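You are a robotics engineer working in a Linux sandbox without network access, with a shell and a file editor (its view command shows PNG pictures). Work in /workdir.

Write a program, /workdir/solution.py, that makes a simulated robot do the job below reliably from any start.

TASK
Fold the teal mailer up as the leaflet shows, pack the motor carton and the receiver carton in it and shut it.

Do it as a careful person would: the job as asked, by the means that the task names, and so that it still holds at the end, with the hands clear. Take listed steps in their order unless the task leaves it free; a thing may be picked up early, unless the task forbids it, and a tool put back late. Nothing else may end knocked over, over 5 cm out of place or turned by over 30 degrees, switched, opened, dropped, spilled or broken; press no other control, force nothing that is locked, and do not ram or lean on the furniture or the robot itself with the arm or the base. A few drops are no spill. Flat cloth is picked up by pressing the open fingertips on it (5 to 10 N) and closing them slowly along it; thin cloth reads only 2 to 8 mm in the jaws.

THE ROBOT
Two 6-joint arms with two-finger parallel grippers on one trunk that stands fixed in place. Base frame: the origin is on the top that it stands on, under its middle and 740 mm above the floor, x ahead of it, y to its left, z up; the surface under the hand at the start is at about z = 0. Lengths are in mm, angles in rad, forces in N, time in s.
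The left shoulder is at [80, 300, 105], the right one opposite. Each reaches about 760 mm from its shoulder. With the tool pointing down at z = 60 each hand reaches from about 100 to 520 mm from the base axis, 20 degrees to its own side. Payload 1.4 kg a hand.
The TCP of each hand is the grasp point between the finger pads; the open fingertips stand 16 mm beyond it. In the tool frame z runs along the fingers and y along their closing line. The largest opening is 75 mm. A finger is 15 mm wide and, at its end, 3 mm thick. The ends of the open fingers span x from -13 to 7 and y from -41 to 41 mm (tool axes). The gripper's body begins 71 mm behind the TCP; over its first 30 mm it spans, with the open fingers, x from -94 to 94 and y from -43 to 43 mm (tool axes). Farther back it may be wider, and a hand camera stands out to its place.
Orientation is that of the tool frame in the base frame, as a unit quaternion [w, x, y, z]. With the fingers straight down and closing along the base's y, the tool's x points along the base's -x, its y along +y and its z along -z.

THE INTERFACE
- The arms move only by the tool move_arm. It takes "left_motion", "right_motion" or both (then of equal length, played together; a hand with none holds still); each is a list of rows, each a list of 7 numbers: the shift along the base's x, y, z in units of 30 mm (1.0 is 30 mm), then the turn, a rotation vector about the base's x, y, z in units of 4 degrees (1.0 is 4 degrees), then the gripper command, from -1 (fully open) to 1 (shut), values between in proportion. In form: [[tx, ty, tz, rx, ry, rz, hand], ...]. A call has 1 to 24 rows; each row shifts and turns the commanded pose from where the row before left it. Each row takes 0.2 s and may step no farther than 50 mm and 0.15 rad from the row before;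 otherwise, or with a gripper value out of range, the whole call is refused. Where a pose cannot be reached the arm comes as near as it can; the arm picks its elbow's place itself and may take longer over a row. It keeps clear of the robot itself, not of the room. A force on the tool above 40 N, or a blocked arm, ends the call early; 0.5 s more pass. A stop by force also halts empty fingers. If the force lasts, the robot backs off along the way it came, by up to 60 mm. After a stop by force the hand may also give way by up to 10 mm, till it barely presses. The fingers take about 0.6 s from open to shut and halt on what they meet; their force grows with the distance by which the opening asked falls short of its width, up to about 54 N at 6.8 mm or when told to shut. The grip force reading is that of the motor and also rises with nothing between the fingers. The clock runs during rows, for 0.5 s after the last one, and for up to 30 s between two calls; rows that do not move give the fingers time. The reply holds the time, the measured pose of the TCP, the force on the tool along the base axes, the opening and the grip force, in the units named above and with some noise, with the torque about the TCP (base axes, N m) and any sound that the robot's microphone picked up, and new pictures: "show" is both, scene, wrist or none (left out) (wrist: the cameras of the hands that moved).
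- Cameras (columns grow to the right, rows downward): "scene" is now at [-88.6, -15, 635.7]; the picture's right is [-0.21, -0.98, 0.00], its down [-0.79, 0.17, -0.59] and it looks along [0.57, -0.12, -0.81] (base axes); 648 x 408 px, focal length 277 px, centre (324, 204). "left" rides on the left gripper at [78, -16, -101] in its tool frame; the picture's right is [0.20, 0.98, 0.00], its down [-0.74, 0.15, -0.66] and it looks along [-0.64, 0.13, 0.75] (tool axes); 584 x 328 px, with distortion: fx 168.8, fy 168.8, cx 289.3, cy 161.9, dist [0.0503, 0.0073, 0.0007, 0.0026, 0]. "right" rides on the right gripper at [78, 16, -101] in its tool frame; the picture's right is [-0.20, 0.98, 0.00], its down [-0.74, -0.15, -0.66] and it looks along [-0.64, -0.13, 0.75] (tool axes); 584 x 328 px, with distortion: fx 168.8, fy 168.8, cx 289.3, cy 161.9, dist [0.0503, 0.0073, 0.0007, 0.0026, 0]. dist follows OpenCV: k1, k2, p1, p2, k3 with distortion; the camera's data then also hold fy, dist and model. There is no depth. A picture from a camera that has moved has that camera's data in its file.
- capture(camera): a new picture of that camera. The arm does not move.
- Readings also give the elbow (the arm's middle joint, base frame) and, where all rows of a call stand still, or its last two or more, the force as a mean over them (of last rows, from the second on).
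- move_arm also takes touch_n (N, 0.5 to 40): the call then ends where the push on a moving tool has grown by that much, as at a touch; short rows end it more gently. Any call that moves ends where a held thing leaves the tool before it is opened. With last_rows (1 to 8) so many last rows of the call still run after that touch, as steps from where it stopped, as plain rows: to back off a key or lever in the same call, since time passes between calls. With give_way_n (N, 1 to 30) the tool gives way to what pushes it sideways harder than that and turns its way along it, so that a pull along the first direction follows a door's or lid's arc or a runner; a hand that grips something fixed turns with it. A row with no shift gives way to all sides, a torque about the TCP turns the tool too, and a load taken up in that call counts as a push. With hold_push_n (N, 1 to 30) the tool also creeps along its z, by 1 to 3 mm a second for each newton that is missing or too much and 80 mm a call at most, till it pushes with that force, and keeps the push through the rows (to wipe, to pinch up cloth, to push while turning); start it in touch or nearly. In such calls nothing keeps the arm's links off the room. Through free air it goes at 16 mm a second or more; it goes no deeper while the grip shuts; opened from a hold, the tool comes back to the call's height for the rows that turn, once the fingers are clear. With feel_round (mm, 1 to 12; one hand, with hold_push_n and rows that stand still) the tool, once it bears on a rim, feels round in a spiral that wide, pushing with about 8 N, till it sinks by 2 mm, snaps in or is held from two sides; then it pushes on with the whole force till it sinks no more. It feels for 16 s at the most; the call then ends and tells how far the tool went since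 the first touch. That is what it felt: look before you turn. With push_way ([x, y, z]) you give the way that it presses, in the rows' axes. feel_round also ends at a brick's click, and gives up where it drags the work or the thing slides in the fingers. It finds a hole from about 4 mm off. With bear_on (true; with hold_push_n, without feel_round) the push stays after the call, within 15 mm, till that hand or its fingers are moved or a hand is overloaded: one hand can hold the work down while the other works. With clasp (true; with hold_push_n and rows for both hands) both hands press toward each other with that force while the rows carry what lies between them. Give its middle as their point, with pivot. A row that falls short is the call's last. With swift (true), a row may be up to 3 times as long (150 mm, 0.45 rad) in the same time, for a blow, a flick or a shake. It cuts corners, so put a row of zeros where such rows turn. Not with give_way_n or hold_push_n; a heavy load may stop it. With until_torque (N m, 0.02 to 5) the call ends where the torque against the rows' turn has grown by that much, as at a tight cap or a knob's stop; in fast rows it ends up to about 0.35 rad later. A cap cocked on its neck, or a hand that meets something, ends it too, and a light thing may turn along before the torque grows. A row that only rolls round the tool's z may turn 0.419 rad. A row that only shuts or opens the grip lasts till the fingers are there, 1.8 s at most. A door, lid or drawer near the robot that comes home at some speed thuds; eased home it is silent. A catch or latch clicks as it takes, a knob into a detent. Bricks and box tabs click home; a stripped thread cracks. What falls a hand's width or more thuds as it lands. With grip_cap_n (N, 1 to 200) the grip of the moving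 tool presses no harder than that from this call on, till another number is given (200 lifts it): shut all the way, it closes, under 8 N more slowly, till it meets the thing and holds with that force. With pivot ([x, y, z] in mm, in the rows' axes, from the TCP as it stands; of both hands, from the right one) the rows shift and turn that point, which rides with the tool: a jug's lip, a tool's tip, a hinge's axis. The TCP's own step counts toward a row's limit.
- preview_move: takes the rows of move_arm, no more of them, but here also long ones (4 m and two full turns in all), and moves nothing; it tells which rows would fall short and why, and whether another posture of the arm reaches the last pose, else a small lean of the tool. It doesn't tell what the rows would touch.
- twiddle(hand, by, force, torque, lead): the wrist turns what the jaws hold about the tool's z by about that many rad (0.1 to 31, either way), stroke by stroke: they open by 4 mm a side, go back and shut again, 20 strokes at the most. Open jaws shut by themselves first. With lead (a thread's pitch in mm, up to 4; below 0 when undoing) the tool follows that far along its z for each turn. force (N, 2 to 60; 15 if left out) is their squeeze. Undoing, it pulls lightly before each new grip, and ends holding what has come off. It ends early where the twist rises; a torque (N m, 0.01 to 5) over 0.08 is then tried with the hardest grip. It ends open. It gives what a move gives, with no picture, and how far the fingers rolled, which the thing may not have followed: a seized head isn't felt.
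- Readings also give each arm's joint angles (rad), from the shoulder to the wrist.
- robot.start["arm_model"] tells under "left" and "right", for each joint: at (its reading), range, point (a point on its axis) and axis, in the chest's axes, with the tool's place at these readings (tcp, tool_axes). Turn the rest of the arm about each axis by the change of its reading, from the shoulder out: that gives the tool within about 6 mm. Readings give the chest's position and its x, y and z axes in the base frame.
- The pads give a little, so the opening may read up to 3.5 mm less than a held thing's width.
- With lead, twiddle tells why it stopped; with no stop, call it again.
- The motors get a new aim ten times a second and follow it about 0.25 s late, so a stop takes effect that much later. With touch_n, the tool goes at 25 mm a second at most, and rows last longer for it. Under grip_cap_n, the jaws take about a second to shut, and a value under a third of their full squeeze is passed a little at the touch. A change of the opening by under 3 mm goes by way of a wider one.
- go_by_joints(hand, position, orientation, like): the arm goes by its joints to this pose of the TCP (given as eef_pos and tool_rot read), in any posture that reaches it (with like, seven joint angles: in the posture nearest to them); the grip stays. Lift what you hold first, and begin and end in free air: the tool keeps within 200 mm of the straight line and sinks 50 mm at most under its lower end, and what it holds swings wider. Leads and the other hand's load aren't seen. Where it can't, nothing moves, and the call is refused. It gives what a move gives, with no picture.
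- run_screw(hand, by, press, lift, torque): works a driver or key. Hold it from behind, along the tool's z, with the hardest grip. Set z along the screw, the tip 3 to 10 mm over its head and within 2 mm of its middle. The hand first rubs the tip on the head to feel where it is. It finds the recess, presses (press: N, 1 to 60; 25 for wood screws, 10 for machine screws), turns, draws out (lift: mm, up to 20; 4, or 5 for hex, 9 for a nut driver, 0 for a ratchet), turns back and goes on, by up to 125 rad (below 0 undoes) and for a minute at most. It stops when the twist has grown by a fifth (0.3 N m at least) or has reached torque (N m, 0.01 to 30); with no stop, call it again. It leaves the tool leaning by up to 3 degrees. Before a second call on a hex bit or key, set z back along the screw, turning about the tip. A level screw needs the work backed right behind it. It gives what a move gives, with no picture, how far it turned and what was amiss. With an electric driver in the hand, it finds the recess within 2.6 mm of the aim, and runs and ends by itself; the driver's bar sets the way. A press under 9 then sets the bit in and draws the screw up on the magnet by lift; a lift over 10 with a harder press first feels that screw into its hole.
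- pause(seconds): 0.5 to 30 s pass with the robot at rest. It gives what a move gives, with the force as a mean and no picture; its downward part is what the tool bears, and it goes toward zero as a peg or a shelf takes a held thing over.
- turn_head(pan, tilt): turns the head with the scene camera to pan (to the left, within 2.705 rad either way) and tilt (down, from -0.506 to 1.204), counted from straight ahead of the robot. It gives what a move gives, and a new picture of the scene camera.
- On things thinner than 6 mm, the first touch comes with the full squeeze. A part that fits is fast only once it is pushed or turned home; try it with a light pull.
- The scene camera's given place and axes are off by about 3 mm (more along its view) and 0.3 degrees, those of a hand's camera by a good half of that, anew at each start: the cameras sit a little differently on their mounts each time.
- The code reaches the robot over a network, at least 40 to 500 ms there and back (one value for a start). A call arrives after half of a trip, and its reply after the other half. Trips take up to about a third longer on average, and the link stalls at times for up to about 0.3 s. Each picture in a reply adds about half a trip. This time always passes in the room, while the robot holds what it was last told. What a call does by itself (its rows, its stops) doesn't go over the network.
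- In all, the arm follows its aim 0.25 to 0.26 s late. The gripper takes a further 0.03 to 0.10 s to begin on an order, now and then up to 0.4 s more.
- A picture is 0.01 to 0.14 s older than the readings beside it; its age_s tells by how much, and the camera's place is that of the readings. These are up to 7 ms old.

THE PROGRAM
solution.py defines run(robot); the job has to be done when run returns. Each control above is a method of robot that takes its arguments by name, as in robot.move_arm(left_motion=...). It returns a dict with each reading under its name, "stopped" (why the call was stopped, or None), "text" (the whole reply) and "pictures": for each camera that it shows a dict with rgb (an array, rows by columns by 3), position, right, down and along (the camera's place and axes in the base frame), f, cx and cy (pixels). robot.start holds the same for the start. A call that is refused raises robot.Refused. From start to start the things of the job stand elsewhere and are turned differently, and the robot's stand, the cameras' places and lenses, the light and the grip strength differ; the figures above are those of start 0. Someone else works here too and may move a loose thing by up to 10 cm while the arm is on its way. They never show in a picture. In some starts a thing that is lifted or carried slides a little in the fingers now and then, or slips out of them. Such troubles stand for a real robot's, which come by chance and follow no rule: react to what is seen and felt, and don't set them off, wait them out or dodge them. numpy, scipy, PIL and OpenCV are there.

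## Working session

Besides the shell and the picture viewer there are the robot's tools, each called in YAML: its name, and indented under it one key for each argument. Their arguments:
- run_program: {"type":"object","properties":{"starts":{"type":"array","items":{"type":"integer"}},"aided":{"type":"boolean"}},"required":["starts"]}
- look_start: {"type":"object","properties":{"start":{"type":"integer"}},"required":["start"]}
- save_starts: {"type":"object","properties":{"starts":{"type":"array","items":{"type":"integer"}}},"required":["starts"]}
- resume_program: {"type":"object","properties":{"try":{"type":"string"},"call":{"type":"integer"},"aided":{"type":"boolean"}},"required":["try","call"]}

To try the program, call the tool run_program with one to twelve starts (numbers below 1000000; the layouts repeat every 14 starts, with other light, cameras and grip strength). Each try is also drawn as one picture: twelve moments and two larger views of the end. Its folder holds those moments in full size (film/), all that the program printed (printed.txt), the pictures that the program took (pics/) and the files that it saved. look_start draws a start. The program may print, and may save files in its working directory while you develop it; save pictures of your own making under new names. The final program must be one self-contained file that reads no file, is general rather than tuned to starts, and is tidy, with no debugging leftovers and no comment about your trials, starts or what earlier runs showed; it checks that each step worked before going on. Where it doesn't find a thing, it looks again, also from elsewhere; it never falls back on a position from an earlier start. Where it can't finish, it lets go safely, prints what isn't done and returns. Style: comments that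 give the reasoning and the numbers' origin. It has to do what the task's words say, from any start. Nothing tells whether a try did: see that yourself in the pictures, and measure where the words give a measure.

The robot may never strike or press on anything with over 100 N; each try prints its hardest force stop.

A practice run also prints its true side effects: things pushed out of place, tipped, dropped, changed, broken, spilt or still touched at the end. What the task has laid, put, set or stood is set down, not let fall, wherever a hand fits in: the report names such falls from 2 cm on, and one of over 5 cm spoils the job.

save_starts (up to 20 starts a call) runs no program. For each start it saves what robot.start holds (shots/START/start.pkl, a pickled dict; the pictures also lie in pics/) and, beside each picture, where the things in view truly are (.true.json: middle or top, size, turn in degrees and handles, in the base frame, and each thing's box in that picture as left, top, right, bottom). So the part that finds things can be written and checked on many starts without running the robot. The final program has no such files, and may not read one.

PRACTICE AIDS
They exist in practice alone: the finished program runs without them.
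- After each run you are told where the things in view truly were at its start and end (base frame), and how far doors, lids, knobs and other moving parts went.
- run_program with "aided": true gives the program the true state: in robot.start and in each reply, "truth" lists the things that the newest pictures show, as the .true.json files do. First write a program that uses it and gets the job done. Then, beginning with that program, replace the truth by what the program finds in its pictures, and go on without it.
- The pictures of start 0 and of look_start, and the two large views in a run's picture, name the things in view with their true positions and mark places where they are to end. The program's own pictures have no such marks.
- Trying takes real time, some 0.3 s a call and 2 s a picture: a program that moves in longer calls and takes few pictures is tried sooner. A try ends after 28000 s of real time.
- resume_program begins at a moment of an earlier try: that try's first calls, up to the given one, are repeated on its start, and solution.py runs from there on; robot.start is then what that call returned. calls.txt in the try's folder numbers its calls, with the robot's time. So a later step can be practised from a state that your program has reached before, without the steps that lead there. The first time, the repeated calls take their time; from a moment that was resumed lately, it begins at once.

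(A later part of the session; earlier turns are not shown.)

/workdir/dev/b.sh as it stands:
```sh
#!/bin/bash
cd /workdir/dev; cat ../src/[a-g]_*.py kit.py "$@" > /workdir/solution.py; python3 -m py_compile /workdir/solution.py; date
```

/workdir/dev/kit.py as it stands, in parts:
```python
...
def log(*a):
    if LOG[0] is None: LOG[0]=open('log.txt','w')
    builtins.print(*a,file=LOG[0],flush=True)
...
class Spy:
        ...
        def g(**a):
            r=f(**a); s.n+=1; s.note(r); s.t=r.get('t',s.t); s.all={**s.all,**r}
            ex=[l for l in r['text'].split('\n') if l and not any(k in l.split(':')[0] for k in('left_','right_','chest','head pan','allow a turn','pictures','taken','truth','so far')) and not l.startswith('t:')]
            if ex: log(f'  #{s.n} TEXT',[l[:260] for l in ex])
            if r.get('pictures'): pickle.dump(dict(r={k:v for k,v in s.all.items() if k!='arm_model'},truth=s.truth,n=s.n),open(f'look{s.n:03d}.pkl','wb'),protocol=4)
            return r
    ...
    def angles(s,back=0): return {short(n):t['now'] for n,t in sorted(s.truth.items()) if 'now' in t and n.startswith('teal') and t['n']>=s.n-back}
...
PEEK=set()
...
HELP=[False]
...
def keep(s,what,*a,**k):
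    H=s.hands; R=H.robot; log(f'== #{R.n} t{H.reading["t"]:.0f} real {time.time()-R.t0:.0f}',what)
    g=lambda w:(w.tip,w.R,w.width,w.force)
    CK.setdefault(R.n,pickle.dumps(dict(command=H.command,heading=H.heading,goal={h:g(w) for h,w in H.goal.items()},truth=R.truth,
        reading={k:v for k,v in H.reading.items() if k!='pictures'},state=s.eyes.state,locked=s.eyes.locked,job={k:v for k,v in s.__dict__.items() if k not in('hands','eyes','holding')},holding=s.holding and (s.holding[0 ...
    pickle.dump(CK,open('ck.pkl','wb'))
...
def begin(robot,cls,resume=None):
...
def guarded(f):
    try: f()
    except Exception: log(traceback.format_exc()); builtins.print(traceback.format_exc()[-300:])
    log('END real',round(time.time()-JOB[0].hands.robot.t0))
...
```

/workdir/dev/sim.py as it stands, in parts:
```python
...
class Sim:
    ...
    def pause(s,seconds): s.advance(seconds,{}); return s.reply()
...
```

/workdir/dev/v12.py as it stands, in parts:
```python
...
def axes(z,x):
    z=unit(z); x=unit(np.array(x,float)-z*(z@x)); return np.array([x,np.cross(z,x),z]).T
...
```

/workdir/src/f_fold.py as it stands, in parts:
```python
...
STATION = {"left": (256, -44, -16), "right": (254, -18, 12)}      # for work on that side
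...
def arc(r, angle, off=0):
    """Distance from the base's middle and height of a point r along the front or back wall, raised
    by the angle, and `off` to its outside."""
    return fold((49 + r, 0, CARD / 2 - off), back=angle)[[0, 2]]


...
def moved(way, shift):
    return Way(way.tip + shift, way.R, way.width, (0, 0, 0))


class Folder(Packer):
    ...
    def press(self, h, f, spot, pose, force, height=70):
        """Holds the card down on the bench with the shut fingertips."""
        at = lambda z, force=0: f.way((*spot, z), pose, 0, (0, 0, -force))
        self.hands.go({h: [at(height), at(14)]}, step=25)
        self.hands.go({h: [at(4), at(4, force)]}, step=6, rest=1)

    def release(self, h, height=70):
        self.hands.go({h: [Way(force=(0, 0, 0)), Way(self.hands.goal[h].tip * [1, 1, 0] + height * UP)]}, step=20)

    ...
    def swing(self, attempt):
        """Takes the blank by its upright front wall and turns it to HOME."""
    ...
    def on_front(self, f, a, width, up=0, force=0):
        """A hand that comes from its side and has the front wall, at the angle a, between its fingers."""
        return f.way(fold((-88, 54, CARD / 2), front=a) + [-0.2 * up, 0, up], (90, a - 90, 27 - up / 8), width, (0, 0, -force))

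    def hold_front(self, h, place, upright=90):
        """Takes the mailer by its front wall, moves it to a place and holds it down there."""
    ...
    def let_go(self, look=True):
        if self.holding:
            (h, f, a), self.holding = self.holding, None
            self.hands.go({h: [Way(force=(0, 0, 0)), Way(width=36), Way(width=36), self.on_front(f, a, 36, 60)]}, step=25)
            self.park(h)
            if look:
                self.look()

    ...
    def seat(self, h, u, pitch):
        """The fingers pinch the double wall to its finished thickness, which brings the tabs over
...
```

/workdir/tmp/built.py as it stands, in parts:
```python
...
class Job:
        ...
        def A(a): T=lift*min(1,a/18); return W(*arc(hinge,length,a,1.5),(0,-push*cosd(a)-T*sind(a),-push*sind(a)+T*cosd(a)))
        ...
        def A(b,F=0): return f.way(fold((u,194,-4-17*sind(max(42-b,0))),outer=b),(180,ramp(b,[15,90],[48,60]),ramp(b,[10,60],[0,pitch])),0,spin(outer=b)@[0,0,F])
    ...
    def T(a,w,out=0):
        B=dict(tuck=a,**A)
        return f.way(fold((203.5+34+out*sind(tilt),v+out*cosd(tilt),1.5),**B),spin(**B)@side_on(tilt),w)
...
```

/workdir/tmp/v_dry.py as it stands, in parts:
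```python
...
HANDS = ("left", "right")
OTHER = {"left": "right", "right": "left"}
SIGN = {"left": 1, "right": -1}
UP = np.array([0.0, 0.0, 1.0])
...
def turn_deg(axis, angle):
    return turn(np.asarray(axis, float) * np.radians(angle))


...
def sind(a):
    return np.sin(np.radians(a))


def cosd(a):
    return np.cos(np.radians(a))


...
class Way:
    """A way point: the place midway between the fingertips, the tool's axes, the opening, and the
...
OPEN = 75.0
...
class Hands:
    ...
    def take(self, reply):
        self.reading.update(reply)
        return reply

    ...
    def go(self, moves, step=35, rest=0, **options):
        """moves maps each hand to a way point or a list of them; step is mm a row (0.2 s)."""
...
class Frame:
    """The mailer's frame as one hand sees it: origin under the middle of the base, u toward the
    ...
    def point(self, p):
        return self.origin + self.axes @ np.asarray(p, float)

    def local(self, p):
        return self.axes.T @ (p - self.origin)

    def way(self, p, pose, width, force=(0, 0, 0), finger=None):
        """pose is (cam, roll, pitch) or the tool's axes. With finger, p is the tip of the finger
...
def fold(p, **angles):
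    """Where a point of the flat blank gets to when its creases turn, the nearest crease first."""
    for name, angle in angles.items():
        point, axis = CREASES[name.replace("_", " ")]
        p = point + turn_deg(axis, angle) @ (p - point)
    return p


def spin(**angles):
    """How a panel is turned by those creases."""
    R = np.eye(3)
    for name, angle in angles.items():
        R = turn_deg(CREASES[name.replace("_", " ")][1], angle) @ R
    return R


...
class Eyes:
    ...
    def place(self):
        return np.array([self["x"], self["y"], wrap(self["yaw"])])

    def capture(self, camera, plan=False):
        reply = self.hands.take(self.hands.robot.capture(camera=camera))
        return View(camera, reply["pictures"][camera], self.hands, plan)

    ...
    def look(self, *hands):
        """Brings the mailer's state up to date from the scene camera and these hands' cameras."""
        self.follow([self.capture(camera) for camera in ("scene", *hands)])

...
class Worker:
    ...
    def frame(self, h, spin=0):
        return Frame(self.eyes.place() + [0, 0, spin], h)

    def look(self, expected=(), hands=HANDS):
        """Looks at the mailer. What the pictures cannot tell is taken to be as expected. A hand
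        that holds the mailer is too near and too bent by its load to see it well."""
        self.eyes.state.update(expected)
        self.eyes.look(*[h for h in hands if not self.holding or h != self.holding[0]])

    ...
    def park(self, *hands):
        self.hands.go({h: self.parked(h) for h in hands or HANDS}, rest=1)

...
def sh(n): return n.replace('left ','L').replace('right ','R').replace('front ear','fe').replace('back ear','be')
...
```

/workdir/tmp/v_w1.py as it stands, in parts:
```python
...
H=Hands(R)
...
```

```bash
cd /workdir; cat > dev/n3.py <<'E'
def full(J,tag=''):
    R=J.hands.robot; R.capture(camera='scene'); R.capture(camera='left'); A=R.angles(1); H=J.hands; F=Frame(R.place()+J.eyes.state['d0'],'left')
    log(tag,f'#{R.n}',R.place(),{sh(k):v for k,v in A.items() if k in('front','back','left top','left inner','left outer','left front ear','left back ear','lid')},*[(F.local(H.tip(h)).round(),(F.axes.T@H.force(h)).round()) for h in HANDS],H.width('left'),H.reading['left_grip_force'])
def run(robot):
    J=begin(robot,Folder); HELP[0]=True; self=J; h='left'
    def main():
        J.let_go(); self.hold_front(OTHER[h], STATION[h])
        H, f, (o, g, upright), u, pitch = self.hands, self.frame(h), self.holding, -3, 30
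        held, tipped, edge = self.on_front(g, upright, 0), turn_deg(g.axes[:, 0], 8 * SIGN[h]), g.point((0, 83, 0))
        low = lambda v, z: f.way((u, v, z), (180, 48, 0), 0)
        H.go({o: Way(edge + tipped @ (held.tip - edge) + 2 * UP, tipped @ held.R, 0, (0, 0, 0)), h: low(232, 40)}, step=25)
        H.go({h: [low(228, 7), low(194, 6)]}, step=14)
        def raised(a, force=0):
            return f.way(fold((u, 194, -4 - 17 * sind(max(42 - a, 0))), outer=a),
                         (180, np.interp(a, [15, 90], [48, 60]), np.interp(a, [10, 60], [0, pitch])), 0,
                         spin(outer=a) @ [0, 0, force])
        H.go({o: [held, self.on_front(g, upright, 0, force=12)], h: raised(14)}, step=12, rest=1)
        H.go({h: [raised(a, 1) for a in np.linspace(14, 94, 9)]}, step=18, rest=1)
        self.look({f"{h} outer": 90}, ()); f = self.frame(h)
        def rolled(a, width=None, load=1):
            inner, r = max(a - 90, min(a / 2, 7)), np.interp(a, [5, 60, 120, 155], [24, 30, 41, 48])
            tip = fold((u, 151 + r, -0.5), inner=inner, top=a - inner, outer=90)
            roll = np.interp(a, [30, 45, 70, 90, 120, 150, 170], [60, 56, 42, 33, 20, 7, 3])
            if width is None:
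                width = min(OPEN, (85.5 - tip[1]) / cosd(roll)) if a > 45 else OPEN
            force = load * spin(top=a, outer=90) @ [0, 1.5, 120 / (r + 7)]
            return f.way(tip, (180, roll, pitch), width, np.minimum(force, 0), finger=(0, -1, 1))
        H.go({o:self.on_front(g,75,0,force=12)},step=5,rest=1)
        H.go({h: [rolled(5, width, 0) for width in np.linspace(0, OPEN, 11)]}, step=12)
        H.go({h: [rolled(a) for a in (15,30,45,60,72,84,96)]}, step=6, rest=1); full(J,'96')
        for a in (78,80,82,84,86,90):
            H.go({o:self.on_front(g,a,0,force=12)},step=5,rest=1); H.go({h:[rolled(80),rolled(96)]},step=6,rest=1); full(J,a)
        H.go({h: [rolled(a) for a in (108,120)]}, step=6, rest=1); full(J,'120')
        H.go({h: [rolled(a) for a in (130,140,150,155)]}, step=6, rest=1); full(J,'155')
        keep(J,'rolled'); PEEK.add('seat'); self.seat(h,u,pitch); keep(J,'seated')
        f=self.frame(h)
        def at(a,out=0,F=0,off=5):
            uu,z=arc(50,a,off); return f.way((uu,62+out,z),(180,62,6),0,(-F,0,0))
        H.go({h:[at(50,110,0,15),at(50,0,0,15)]},step=20,rest=1); full(J,'behind')
        for a,F in((66,3),(72,6),(78,10),(84,14),(90,18)):
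            w=self.on_front(g,90,0,force=12); w.force=w.force+f.axes@[F*.7,0,0]
            H.go({h:at(a,0,F),o:w},step=5,rest=1); full(J,F)
        H.go({h:at(60,0,0,15),o:self.on_front(g,90,0,force=12)},step=8,rest=1); full(J,'off')
    guarded(main)
E
dev/b.sh n3.py
```

```text
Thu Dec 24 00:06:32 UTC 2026
```

resume_program:
  try: "062_start1"
  call: 141
  aided: true

```text
start 1: the program ran to its end; ended at 402 s after 82 calls; force stops 0; side effects: spares box front is still touched; picture: runs/064_start1/film.png
truly, at the start (base frame, mm): teal mailer middle [231.0, -61.0, 2.0], turned 87.0 degrees; motor carton middle [257.0, -393.0, 10.0], turned 126.0 degrees; teal mailer inside top [227.0, -60.0, 3.0], turned 87.0 degrees; receiver carton middle [197.0, 214.0, 9.0], turned -83.0 degrees; new propeller middle [242.0, -585.0, 17.0], turned 90.0 degrees; propeller block middle [242.0, -585.0, 9.0], turned 90.0 degrees; scrap tray middle [102.0, -570.0, 11.0], turned 90.0 degrees; teal mailer right inner wall middle [239.0, 120.0, 2.0], turned to -0.0 degrees (shut 90.0, open 0.0); teal mailer right wall top middle [238.0, 87.0, 2.0], turned to -0.0 degrees (shut 90.0, open 0.0); teal mailer right front ear middle [313.0, 37.0, 2.0], turned to -0.0 degrees (shut 90.0, open 0.0); teal mailer left inner wall middle [223.0, -241.0, 2.0], turned to -0.0 degrees (shut 90.0, open 0.0); wire guard middle [137.0, -800.0, 93.0], turned 90.0 degrees; cracked propeller middle [137.0, -800.0, 67.0], turned 90.0 degrees; teal mailer right outer wall middle [236.0, 53.0, 2.0], turned to -0.0 degrees (shut 90.0, open 0.0); teal mailer left wall top middle [224.0, -208.0, 2.0], turned to -0.0 degrees (shut 90.0, open 0.0); teal mailer left outer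 wall middle [226.0, -175.0, 2.0], turned to -0.0 degrees (shut 90.0, open 0.0)
truly, at the end (base frame, mm): teal mailer middle [256.0, -51.0, 4.0], turned -105.0 degrees; motor carton middle [257.0, -393.0, 10.0], turned 126.0 degrees; teal mailer inside top [259.0, -52.0, 5.0], turned -105.0 degrees; receiver carton middle [250.0, 290.0, 9.0], turned 50.0 degrees; teal mailer right front ear middle [207.0, -124.0, 30.0], turned to 82.4 degrees (shut 90.0, open 0.0); teal mailer left back ear middle [313.0, 16.0, 40.0], turned to 89.9 degrees (shut 90.0, open 0.0); teal mailer left lid wing middle [363.0, 16.0, 108.0], turned to -1.5 degrees (shut 90.0, open 0.0); teal mailer front wall middle [208.0, -39.0, 33.0], turned to 91.1 degrees (shut 90.0, open 0.0); teal mailer back wall middle [312.0, -67.0, 34.0], turned to 69.6 degrees (shut 90.0, open 0.0); teal mailer right outer wall middle [226.0, -161.0, 3.0], turned to 2.0 degrees (shut 90.0, open 0.0); teal mailer left outer wall middle [276.0, 30.0, 36.0], turned to 89.6 degrees (shut 90.0, open 0.0); teal mailer left inner wall middle [274.0, 23.0, 38.0], turned to 100.4 degrees (shut 90.0, open 0.0); teal mailer right back ear middle [272.0, -139.0, 38.0], turned to 88.7 degrees (shut 90.0, open 0.0); teal mailer left wall top middle [275.0, 26.0, 67.0], turned to 78.7 degrees (shut 90.0, open 0.0); teal mailer lid middle [338.0, -74.0, 107.0], turned to -1.6 degrees (shut 90.0, open 0.0); teal mailer right wall top middle [217.0, -194.0, 4.0], turned to 0.1 degrees (shut 90.0, open 0.0)
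truly, parts that move: teal mailer right inner wall turns from 90 (shut) to 0 (open) degrees: -0 at the start, -0 to -0 on the way, 0 at the end; teal mailer right wall top turns from 90 (shut) to 0 (open) degrees: -0 at the start, -0 to 0.2 on the way, 0.1 at the end; teal mailer right front ear turns from 90 (shut) to 0 (open) degrees: -0 at the start, -0 to 82.5 on the way, 82.4 at the end; teal mailer left inner wall turns from 90 (shut) to 0 (open) degrees: -0 at the start, -0 to 109.7 on the way, 100.4 at the end; teal mailer right outer wall turns from 90 (shut) to 0 (open) degrees: -0 at the start, -0 to 7.7 on the way, 2 at the end; teal mailer left wall top turns from 90 (shut) to 0 (open) degrees: -0 at the start, -0 to 89.5 on the way, 78.7 at the end; teal mailer left outer wall turns from 90 (shut) to 0 (open) degrees: -0 at the start, -0 to 96.7 on the way, 89.6 at the end; teal mailer front wall turns from 90 (shut) to 0 (open) degrees: 89.8 at the start, 74 to 91.3 on the way, 91.1 at the end
```

```bash
cd /workdir; cut -c1-330 runs/$(ls -t runs | head -1)/log.txt | sed 's/array//g; s/  */ /g' | tail -n +2
```

```text
#146 t317 let_go [257. -75. -13.] err [-0.6 -0. -0.2] tilt 0 back=62(-1) front=78(+1) Lfe=83(+7) Rbe=89(+1) Rfe=82(+6)
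#151 t327 hold_front [261. -47. -16.] err [-0.7 0.6 -0.1] tilt 0 front=89(+1) Lbe=90(+0)
#156 t338 main [261. -47. -16.] err [-0.9 0.5 -0.3] tilt 0 Lfe=89(+0) Linner=7(-3) Louter=87(+4) Ltop=7(-5)
96 #161 [260. -47. -16.] {'back': 62.5, 'front': 74.0, 'Lbe': 105.1, 'Lfe': 121.4, 'Linner': 12.5, 'Louter': 96.7, 'Ltop': 77.6} (([-4., 59., 48.]), ([ 1., -1., -3.])) (([-63., -54., 39.]), ([ -0., -1., -11.])) 53.2 0.7
78 #165 [260. -47. -16.] {'back': 62.5, 'front': 76.6, 'Lbe': 97.1, 'Lfe': 112.3, 'Linner': 18.7, 'Louter': 93.5, 'Ltop': 77.3} (([-5., 60., 48.]), ([ 1., -1., -3.])) (([-60., -56., 39.]), ([ -1., -0., -10.])) 50.5 0.8
80 #169 [260. -47. -16.] {'back': 62.6, 'front': 78.2, 'Lbe': 93.7, 'Lfe': 104.0, 'Linner': 20.2, 'Louter': 92.0, 'Ltop': 78.2} (([-6., 60., 47.]), ([ 1., -1., -3.])) (([-58., -56., 39.]), ([ -0., 0., -12.])) 53.0 0.4
82 #173 [260. -47. -16.] {'back': 62.6, 'front': 80.3, 'Lbe': 91.1, 'Lfe': 97.5, 'Linner': 19.4, 'Louter': 90.9, 'Ltop': 81.6} (([-6., 61., 46.]), ([ 0., -0., -2.])) (([-57., -56., 40.]), ([ -0., 0., -12.])) 52.2 0.0
84 #177 [260. -47. -16.] {'back': 62.6, 'front': 82.6, 'Lbe': 89.7, 'Lfe': 89.7, 'Linner': 16.9, 'Louter': 90.2, 'Ltop': 86.8} (([-7., 61., 44.]), ([ 1., -0., -3.])) (([-55., -56., 39.]), ([ -0., -0., -11.])) 52.2 0.4
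86 #181 [260. -47. -16.] {'back': 62.7, 'front': 84.7, 'Lbe': 89.4, 'Lfe': 89.4, 'Linner': 16.5, 'Louter': 89.5, 'Ltop': 88.2} (([-7., 61., 44.]), ([ 1., -0., -2.])) (([-54., -56., 40.]), ([ -0., 0., -12.])) 52.2 0.7
90 #185 [260. -47. -16.] {'back': 62.8, 'front': 88.6, 'Lbe': 89.0, 'Lfe': 89.3, 'Linner': 16.0, 'Louter': 88.9, 'Ltop': 88.9} (([-8., 61., 44.]), ([ 1., -1., -3.])) (([-50., -56., 40.]), ([ -0., 0., -12.])) 52.2 0.0
120 #188 [260. -47. -16.] {'back': 62.9, 'front': 88.6, 'Lbe': 88.7, 'Lfe': 89.3, 'Linner': 37.0, 'Louter': 88.6, 'Ltop': 89.5} (([-5., 63., 33.]), ([ 0., 1., -2.])) (([-50., -56., 40.]), ([ -0., 0., -12.])) 48.8 0.6
155 #191 [260. -47. -16.] {'back': 63.0, 'front': 88.7, 'Lbe': 88.8, 'Lfe': 89.3, 'Linner': 66.1, 'Louter': 88.6, 'Ltop': 89.4} (([-3., 67., 18.]), ([ 0., 0., -2.])) (([-50., -56., 40.]), ([ -0., 0., -12.])) 31.0 0.0
== #191 t373 real 221 rolled
 peek#193 seat:1394 [260. -47. -15.] 0 l [-2. 78. 18.] F [-0. 1. 2.] w 10.0 back=63 front=89 Lbe=89 Lfe=90 Linner=110 Louter=90 Ltop=70 Rbe=89 Rfe=82
 #194 TEXT ['heard: click']
 peek#195 seat:1396 [260. -47. -15.] 0 l [-1. 79. 14.] F [ 2. -1. -12.] w 10.0 Linner=100 Ltop=81
 peek#197 seat:1398 [260. -47. -15.] 0 l [-1. 78. 14.] F [ 2. -1. -4.] w 10.0 
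 peek#199 seat:1403 [260. -47. -15.] 0 l [-15. 81. 80.] F [-0. -0. 1.] w 30.0 
#202 t384 seat [260. -47. -15.] err [-0.2 1.1 -0.8] tilt 0 Linner=99(-9) Louter=90(+0) Ltop=80(+10)
== #202 t384 real 265 seated
behind #205 [261. -48. -16.] {'back': 63.1, 'front': 88.8, 'Lbe': 89.4, 'Linner': 98.9, 'Louter': 89.6, 'Ltop': 80.3, 'lid': 0.2} (([94., 67., 29.]), ([ 0., -2., -1.])) (([-51., -55., 41.]), ([ -0., 0., -12.])) 0.0 44.3
3 #208 [260. -47. -16.] {'back': 68.0, 'front': 91.3, 'Lbe': 89.9, 'Lfe': 89.4, 'Linner': 98.9, 'Louter': 89.6, 'Ltop': 80.3, 'lid': -0.9} (([74., 66., 40.]), ([-3., -1., -0.])) (([-49., -56., 41.]), ([ 2., 0., -12.])) 0.0 44.6
6 #211 [260. -47. -15.] {'back': 68.5, 'front': 91.3, 'Lbe': 89.9, 'Lfe': 89.4, 'Linner': 98.9, 'Louter': 89.6, 'Ltop': 80.3, 'lid': -1.1} (([72., 65., 41.]), ([-7., -1., -0.])) (([-50., -55., 41.]), ([ 3., 0., -12.])) 0.0 44.7
10 #214 [257. -46. -14.] {'back': 69.0, 'front': 91.3, 'Lbe': 89.9, 'Lfe': 89.4, 'Linner': 98.9, 'Louter': 89.6, 'Ltop': 80.3, 'lid': -1.9} (([70., 66., 42.]), ([-10., -2., -1.])) (([-48., -56., 41.]), ([ 6., 1., -12.])) 0.0 45.0
14 #217 [254. -45. -12.] {'back': 69.4, 'front': 91.3, 'Lbe': 90.0, 'Lfe': 89.4, 'Linner': 99.0, 'Louter': 89.6, 'Ltop': 80.2, 'lid': -2.1} (([68., 65., 44.]), ([-14., -3., -1.])) (([-47., -57., 41.]), ([ 9., 1., -13.])) 0.0 44.7
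18 #220 [249. -44. -9.] {'back': 69.8, 'front': 91.3, 'Lbe': 90.0, 'Lfe': 89.4, 'Linner': 99.6, 'Louter': 89.6, 'Ltop': 79.6, 'lid': -2.1} (([67., 63., 45.]), ([-17., -3., -1.])) (([-46., -58., 41.]), ([ 11., 0., -13.])) 0.0 45.1
off #223 [256. -51. -15.] {'back': 69.7, 'front': 91.1, 'Lbe': 89.9, 'Linner': 100.4, 'Louter': 89.6, 'Ltop': 78.7, 'lid': -1.6} (([90., 67., 40.]), ([ 1., -1., -1.])) (([-50., -56., 41.]), ([ -0., 2., -15.])) 0.0 44.3
END real 334
```

```bash
cd /workdir; for d in $(grep -l "front=148" runs/0*/log.txt); do echo $d; grep -n -E "front=|back=" $d | cut -c1-130 | head -24; done | tail -60
```

```text
runs/032_start6/log.txt
6:     [243. -41.  92.] tilt 0 front=28 
8:     [243. -41.  92.] tilt 0 front=10 
11:     [243. -41.  92.] tilt 0 front=14 
13:     [243. -41.  92.] tilt 0 front=57 
15:     [243. -41.  92.] tilt 0 front=86 
17:     [243. -41.  92.] tilt 0 front=117 
19:     [243. -41.  92.] tilt 0 front=133 
21:     [243. -41.  92.] tilt 0 front=140 Lfe=-11 Rfe=-11 
23:     [243. -41.  92.] tilt 0 front=147 Lfe=-28 Rfe=-28 
24:     [243. -41.  92.] tilt 0 front=148 Lfe=-30 Rfe=-30 
26:     [243. -40.  92.] tilt 0 front=83 Lfe=-14 Rfe=-14 
28:     [243. -41.  92.] tilt 0 front=83 Lfe=-14 Rfe=-14 
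33:     [243. -42.  92.] tilt 0 front=90 Lfe=-14 Rfe=-14 
35:     [232. -20.   0.] tilt 1 front=89 Lfe=-14 Rfe=-14 
37:     [232. -20.   0.] tilt 0 front=83 Lfe=-14 Rfe=-14 
```

```bash
cd /workdir; grep "== #" runs/062_start1/log.txt | head -14; cat > dev/n4.py <<'E'
def full(J,tag=''):
    R=J.hands.robot; R.capture(camera='scene'); A=R.angles(1); H=J.hands; F=Frame(R.place()+J.eyes.state['d0'],'left')
    log(tag,f'#{R.n} t{R.t:.1f}',R.place(),{sh(k):v for k,v in A.items() if k in('front','back','left front ear','left back ear','right back ear','lid')},*[(F.local(H.tip(h)).round(),(F.axes.T@H.force(h)).round()) for h in HANDS],H.reading['right_contact_force'])
def run(robot):
    J=begin(robot,Folder); HELP[0]=True; self=J; H=J.hands
    def main():
        self.swing(0); keep(J,'swung')
        f, g = self.frame("right"), self.frame("left")
        def under_lid(a):
            u, z = arc(173, a, np.interp(a, [0, 60, 90, 130], [30, 20, 8, 3]))
            pose = (180, np.interp(a, [0, 20, 90, 150], [64, 68, 55, 30]), np.interp(a, [80, 120], [0, -10]))
            return f.way((u, np.interp(a, [60, 90], [35, 42]), z), pose, 0)
        def on_wall(a, force=0, off=3):
            u, z = arc(52, a, off); b=max(a,165) if force>5 else a
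            return f.way((u, 20, z), (180, np.interp(a,[130,146],[32,15]), -5), 0, force * np.array([-sind(b), 0, cosd(b)]))
        self.press("left", g, (-8, 55), (90, 0, 33), 18, 90)
        H.go({"right": [f.way((222, 130, 60), (180, 64, 5), 0), f.way((222, 105, -25), (180, 64, 0), 0),
                        f.way((222, 35, -38), (180, 64, 0), 0)]}, step=25)
        H.go({"right": [under_lid(a) for a in np.linspace(0, 76, 10)]}, step=25, rest=1)
        H.go({"right": [under_lid(a) for a in np.linspace(76, 32, 6)]}, step=25)
        self.release("left", 40)
        H.go({"left": g.way((0, 137, 50), (180, 28, 0), 0)})
        self.press("left", g, (0, 137), (180, 28, 0), 20, 40)
        H.go({"right": [under_lid(a) for a in np.linspace(32, 130, 13)]}, step=25, rest=1)
        H.go({"right": [on_wall(130, 2, 6), on_wall(138, 4)]}, step=15, rest=1); full(J,4); keep(J,'press')
        for a,F in ((143,10),(146,16),(149,22),(152,27)):
            H.go({"right": on_wall(a,F)}, step=6, rest=1); full(J,F); H.take(H.robot.pause(seconds=3)); full(J,'  later')
        H.go({"right": [on_wall(a) for a in np.linspace(146, 125, 3)]},step=20)
        H.go({"right": [Way(on_wall(a).tip+f.axes@[0,15,0],on_wall(120).R) for a in np.linspace(120, 85, 3)]
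              + [moved(on_wall(85, 0, 15), f.axes @ [20, 130, 20])]}, step=20)
        self.release("left"); self.park(); full(J,'free'); self.look({"back": 83}); keep(J,'done')
    guarded(main)
E
dev/b.sh n4.py
```

```text
== #2 t5 real 7 calibrating the arms
== #15 t38 real 75 moving the motor carton aside
== #16 t38 real 82 moving the receiver carton aside
== #30 t69 real 129 folding the front wall
== #30 t69 real 129 turning the blank
== #47 t105 real 211 lifting the front wall's edge
== #68 t139 real 307 folding the back wall
== #68 t139 real 307 turning the blank round
== #100 t209 real 472 folding the right back ear
== #112 t240 real 561 folding the right front ear
== #118 t258 real 615 folding the left back ear
== #135 t295 real 730 folding the left front ear
== #141 t312 real 789 folding the left side
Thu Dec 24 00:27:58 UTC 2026
```

resume_program:
  try: "062_start1"
  call: 68
  aided: true

```text
start 1: the program ran to its end; ended at 229 s after 46 calls; force stops 0; side effects: none; picture: runs/065_start1/film.png
truly, at the start (base frame, mm): teal mailer middle [231.0, -61.0, 2.0], turned 87.0 degrees; motor carton middle [257.0, -393.0, 10.0], turned 126.0 degrees; teal mailer inside top [227.0, -60.0, 3.0], turned 87.0 degrees; receiver carton middle [197.0, 214.0, 9.0], turned -83.0 degrees; new propeller middle [242.0, -585.0, 17.0], turned 90.0 degrees; propeller block middle [242.0, -585.0, 9.0], turned 90.0 degrees; scrap tray middle [102.0, -570.0, 11.0], turned 90.0 degrees; teal mailer right inner wall middle [239.0, 120.0, 2.0], turned to -0.0 degrees (shut 90.0, open 0.0); teal mailer right wall top middle [238.0, 87.0, 2.0], turned to -0.0 degrees (shut 90.0, open 0.0); teal mailer right front ear middle [313.0, 37.0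, 2.0], turned to -0.0 degrees (shut 90.0, open 0.0); teal mailer left inner wall middle [223.0, -241.0, 2.0], turned to -0.0 degrees (shut 90.0, open 0.0); wire guard middle [137.0, -800.0, 93.0], turned 90.0 degrees; cracked propeller middle [137.0, -800.0, 67.0], turned 90.0 degrees; teal mailer right outer wall middle [236.0, 53.0, 2.0], turned to -0.0 degrees (shut 90.0, open 0.0); teal mailer left wall top middle [224.0, -208.0, 2.0], turned to -0.0 degrees (shut 90.0, open 0.0); teal mailer left outer wall middle [226.0, -175.0, 2.0], turned to -0.0 degrees (shut 90.0, open 0.0)
truly, at the end (base frame, mm): teal mailer middle [239.0, -18.0, 2.0], turned -88.0 degrees; motor carton middle [257.0, -393.0, 10.0], turned 126.0 degrees; teal mailer inside top [243.0, -18.0, 3.0], turned -88.0 degrees; receiver carton middle [250.0, 290.0, 9.0], turned 50.0 degrees; teal mailer left inner wall middle [232.0, 162.0, 2.0], turned to 0.0 degrees (shut 90.0, open 0.0); teal mailer right inner wall middle [246.0, -199.0, 2.0], turned to 0.1 degrees (shut 90.0, open 0.0); teal mailer left lid wing middle [267.0, 77.0, 108.0], turned to 0.2 degrees (shut 90.0, open 0.0); teal mailer left wall top middle [233.0, 130.0, 2.0], turned to 1.3 degrees (shut 90.0, open 0.0); teal mailer right wall top middle [244.0, -166.0, 2.0], turned to 0.1 degrees (shut 90.0, open 0.0); teal mailer right lid wing middle [275.0, -111.0, 108.0], turned to 0.2 degrees (shut 90.0, open 0.0); teal mailer left outer wall middle [234.0, 96.0, 2.0], turned to -0.0 degrees (shut 90.0, open 0.0); teal mailer right front ear middle [177.0, -122.0, 25.0], turned to -7.8 degrees (shut 90.0, open 0.0); teal mailer left front ear middle [169.0, 80.0, 25.0], turned to -7.9 degrees (shut 90.0, open 0.0); teal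 mailer right outer wall middle [243.0, -132.0, 2.0], turned to 0.0 degrees (shut 90.0, open 0.0); teal mailer left back ear middle [294.0, 79.0, 32.0], turned to -43.5 degrees (shut 90.0, open 0.0); teal mailer right back ear middle [301.0, -111.0, 32.0], turned to -43.5 degrees (shut 90.0, open 0.0)
truly, parts that move: teal mailer right inner wall turns from 90 (shut) to 0 (open) degrees: -0 at the start, -0 to 0.1 on the way, 0.1 at the end; teal mailer right wall top turns from 90 (shut) to 0 (open) degrees: -0 at the start, -0 to 0.1 on the way, 0.1 at the end; teal mailer right front ear turns from 90 (shut) to 0 (open) degrees: -0 at the start, -24 to 0.4 on the way, -7.8 at the end; teal mailer left inner wall turns from 90 (shut) to 0 (open) degrees: -0 at the start, -0 to -0 on the way, 0 at the end; teal mailer right outer wall turns from 90 (shut) to 0 (open) degrees: -0 at the start, -0 to 0.8 on the way, 0 at the end; teal mailer left wall top turns from 90 (shut) to 0 (open) degrees: -0 at the start, -0 to 1.3 on the way, 1.3 at the end; teal mailer left outer wall turns from 90 (shut) to 0 (open) degrees: -0 at the start, -0.1 to 1 on the way, -0 at the end; teal mailer left back ear turns from 90 (shut) to 0 (open) degrees: 0 at the start, -78.4 to 0.4 on the way, -43.5 at the end
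```

```bash
cd /workdir; cut -c1-330 runs/$(ls -t runs | head -1)/log.txt | sed 's/array//g; s/  */ /g' | tail -n +2
```

```text
#77 t157 swing [237. -18. 1.] err [ 0.8 -0.9 -0.4] tilt 0 front=78(+0) Lfe=-10(+0) Rfe=-10(+0)
== #77 t157 real 48 swung
4 #90 t196.7 [239. -18. 2.] {'back': 137.2, 'front': 77.5, 'Lbe': -3.2, 'Lfe': -9.7, 'lid': 1.8, 'Rbe': -2.7} (([ 1., 139., 0.]), ([ 0., 1., -17.])) (([ 10., -19., 42.]), ([-3., 1., -5.])) [1.1, -0.7, 2.8]
== #90 t197 real 137 press
10 #92 t198.1 [239. -18. 2.] {'back': 141.1, 'front': 77.5, 'Lbe': -8.5, 'Lfe': -9.7, 'lid': 1.8, 'Rbe': -8.4} (([ 1., 139., 0.]), ([ 0., 1., -17.])) (([ 7., -21., 38.]), ([ -3., 1., -12.])) [0.3, -2.4, 9.3]
 later #94 t202.0 [239. -18. 2.] {'back': 143.7, 'front': 77.5, 'Lbe': -15.4, 'Lfe': -9.7, 'lid': 1.8, 'Rbe': -15.4} (([ 1., 139., 0.]), ([ 0., 1., -17.])) (([ 6., -23., 36.]), ([ -2., 1., -12.])) [0.9, -0.5, 6.3]
16 #96 t203.4 [239. -18. 2.] {'back': 146.5, 'front': 77.5, 'Lbe': -21.4, 'Lfe': -9.7, 'lid': 1.8, 'Rbe': -21.4} (([ 1., 139., 0.]), ([ 0., 1., -17.])) (([ 3., -24., 33.]), ([ -4., 1., -17.])) [1.2, -1.5, 12.0]
 later #98 t207.3 [239. -18. 2.] {'back': 149.3, 'front': 77.5, 'Lbe': -30.7, 'Lfe': -9.7, 'lid': 1.8, 'Rbe': -30.7} (([ 1., 139., 0.]), ([ 0., 1., -17.])) (([ 1., -26., 30.]), ([ -4., 1., -15.])) [2.6, -0.5, 11.1]
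22 #100 t208.7 [239. -18. 2.] {'back': 151.9, 'front': 73.7, 'Lbe': -38.5, 'Lfe': -9.7, 'lid': 0.2, 'Rbe': -38.5} (([ 1., 139., 0.]), ([ 0., 1., -17.])) (([ -2., -28., 26.]), ([ -6., 0., -21.])) [4.9, -0.1, 16.5]
 later #102 t212.6 [239. -18. 2.] {'back': 161.1, 'front': 55.6, 'Lbe': -72.8, 'Lfe': -8.9, 'lid': -5.3, 'Rbe': -72.8} (([ 0., 139., 0.]), ([ 0., 1., -17.])) (([ -5., -35., 19.]), ([ -5., -0., -17.])) [3.8, -0.7, 13.6]
27 #104 t214.0 [239. -18. 2.] {'back': 162.4, 'front': 53.0, 'Lbe': -77.1, 'Lfe': -8.0, 'lid': -6.0, 'Rbe': -77.1} (([ 0., 139., 0.]), ([ 0., 1., -17.])) (([ -7., -37., 16.]), ([ -7., -1., -21.])) [7.0, 0.4, 19.3]
 later #106 t217.9 [239. -18. 2.] {'back': 162.6, 'front': 52.6, 'Lbe': -78.4, 'Lfe': -7.9, 'lid': -6.0, 'Rbe': -78.4} (([ 0., 139., 0.]), ([ 0., 1., -17.])) (([ -8., -37., 16.]), ([ -7., -1., -21.])) [7.6, 0.5, 19.4]
free #111 t227.9 [239. -18. 2.] {'Lbe': -43.5, 'Lfe': -7.9, 'Rbe': -43.5} (([-14., 231., 113.]), ([ 0., -1., -3.])) (([ -31., -241., 110.]), ([-0., 1., -2.])) [2.5, 1.3, 0.7]
#114 t228 main [239. -18. 2.] err [-0.2 -0.8 -0. ] tilt 0 Lbe=-44(+20) Rbe=-44(+18)
 OVERRIDE Lbe
== #114 t228 real 230 done
END real 230
```

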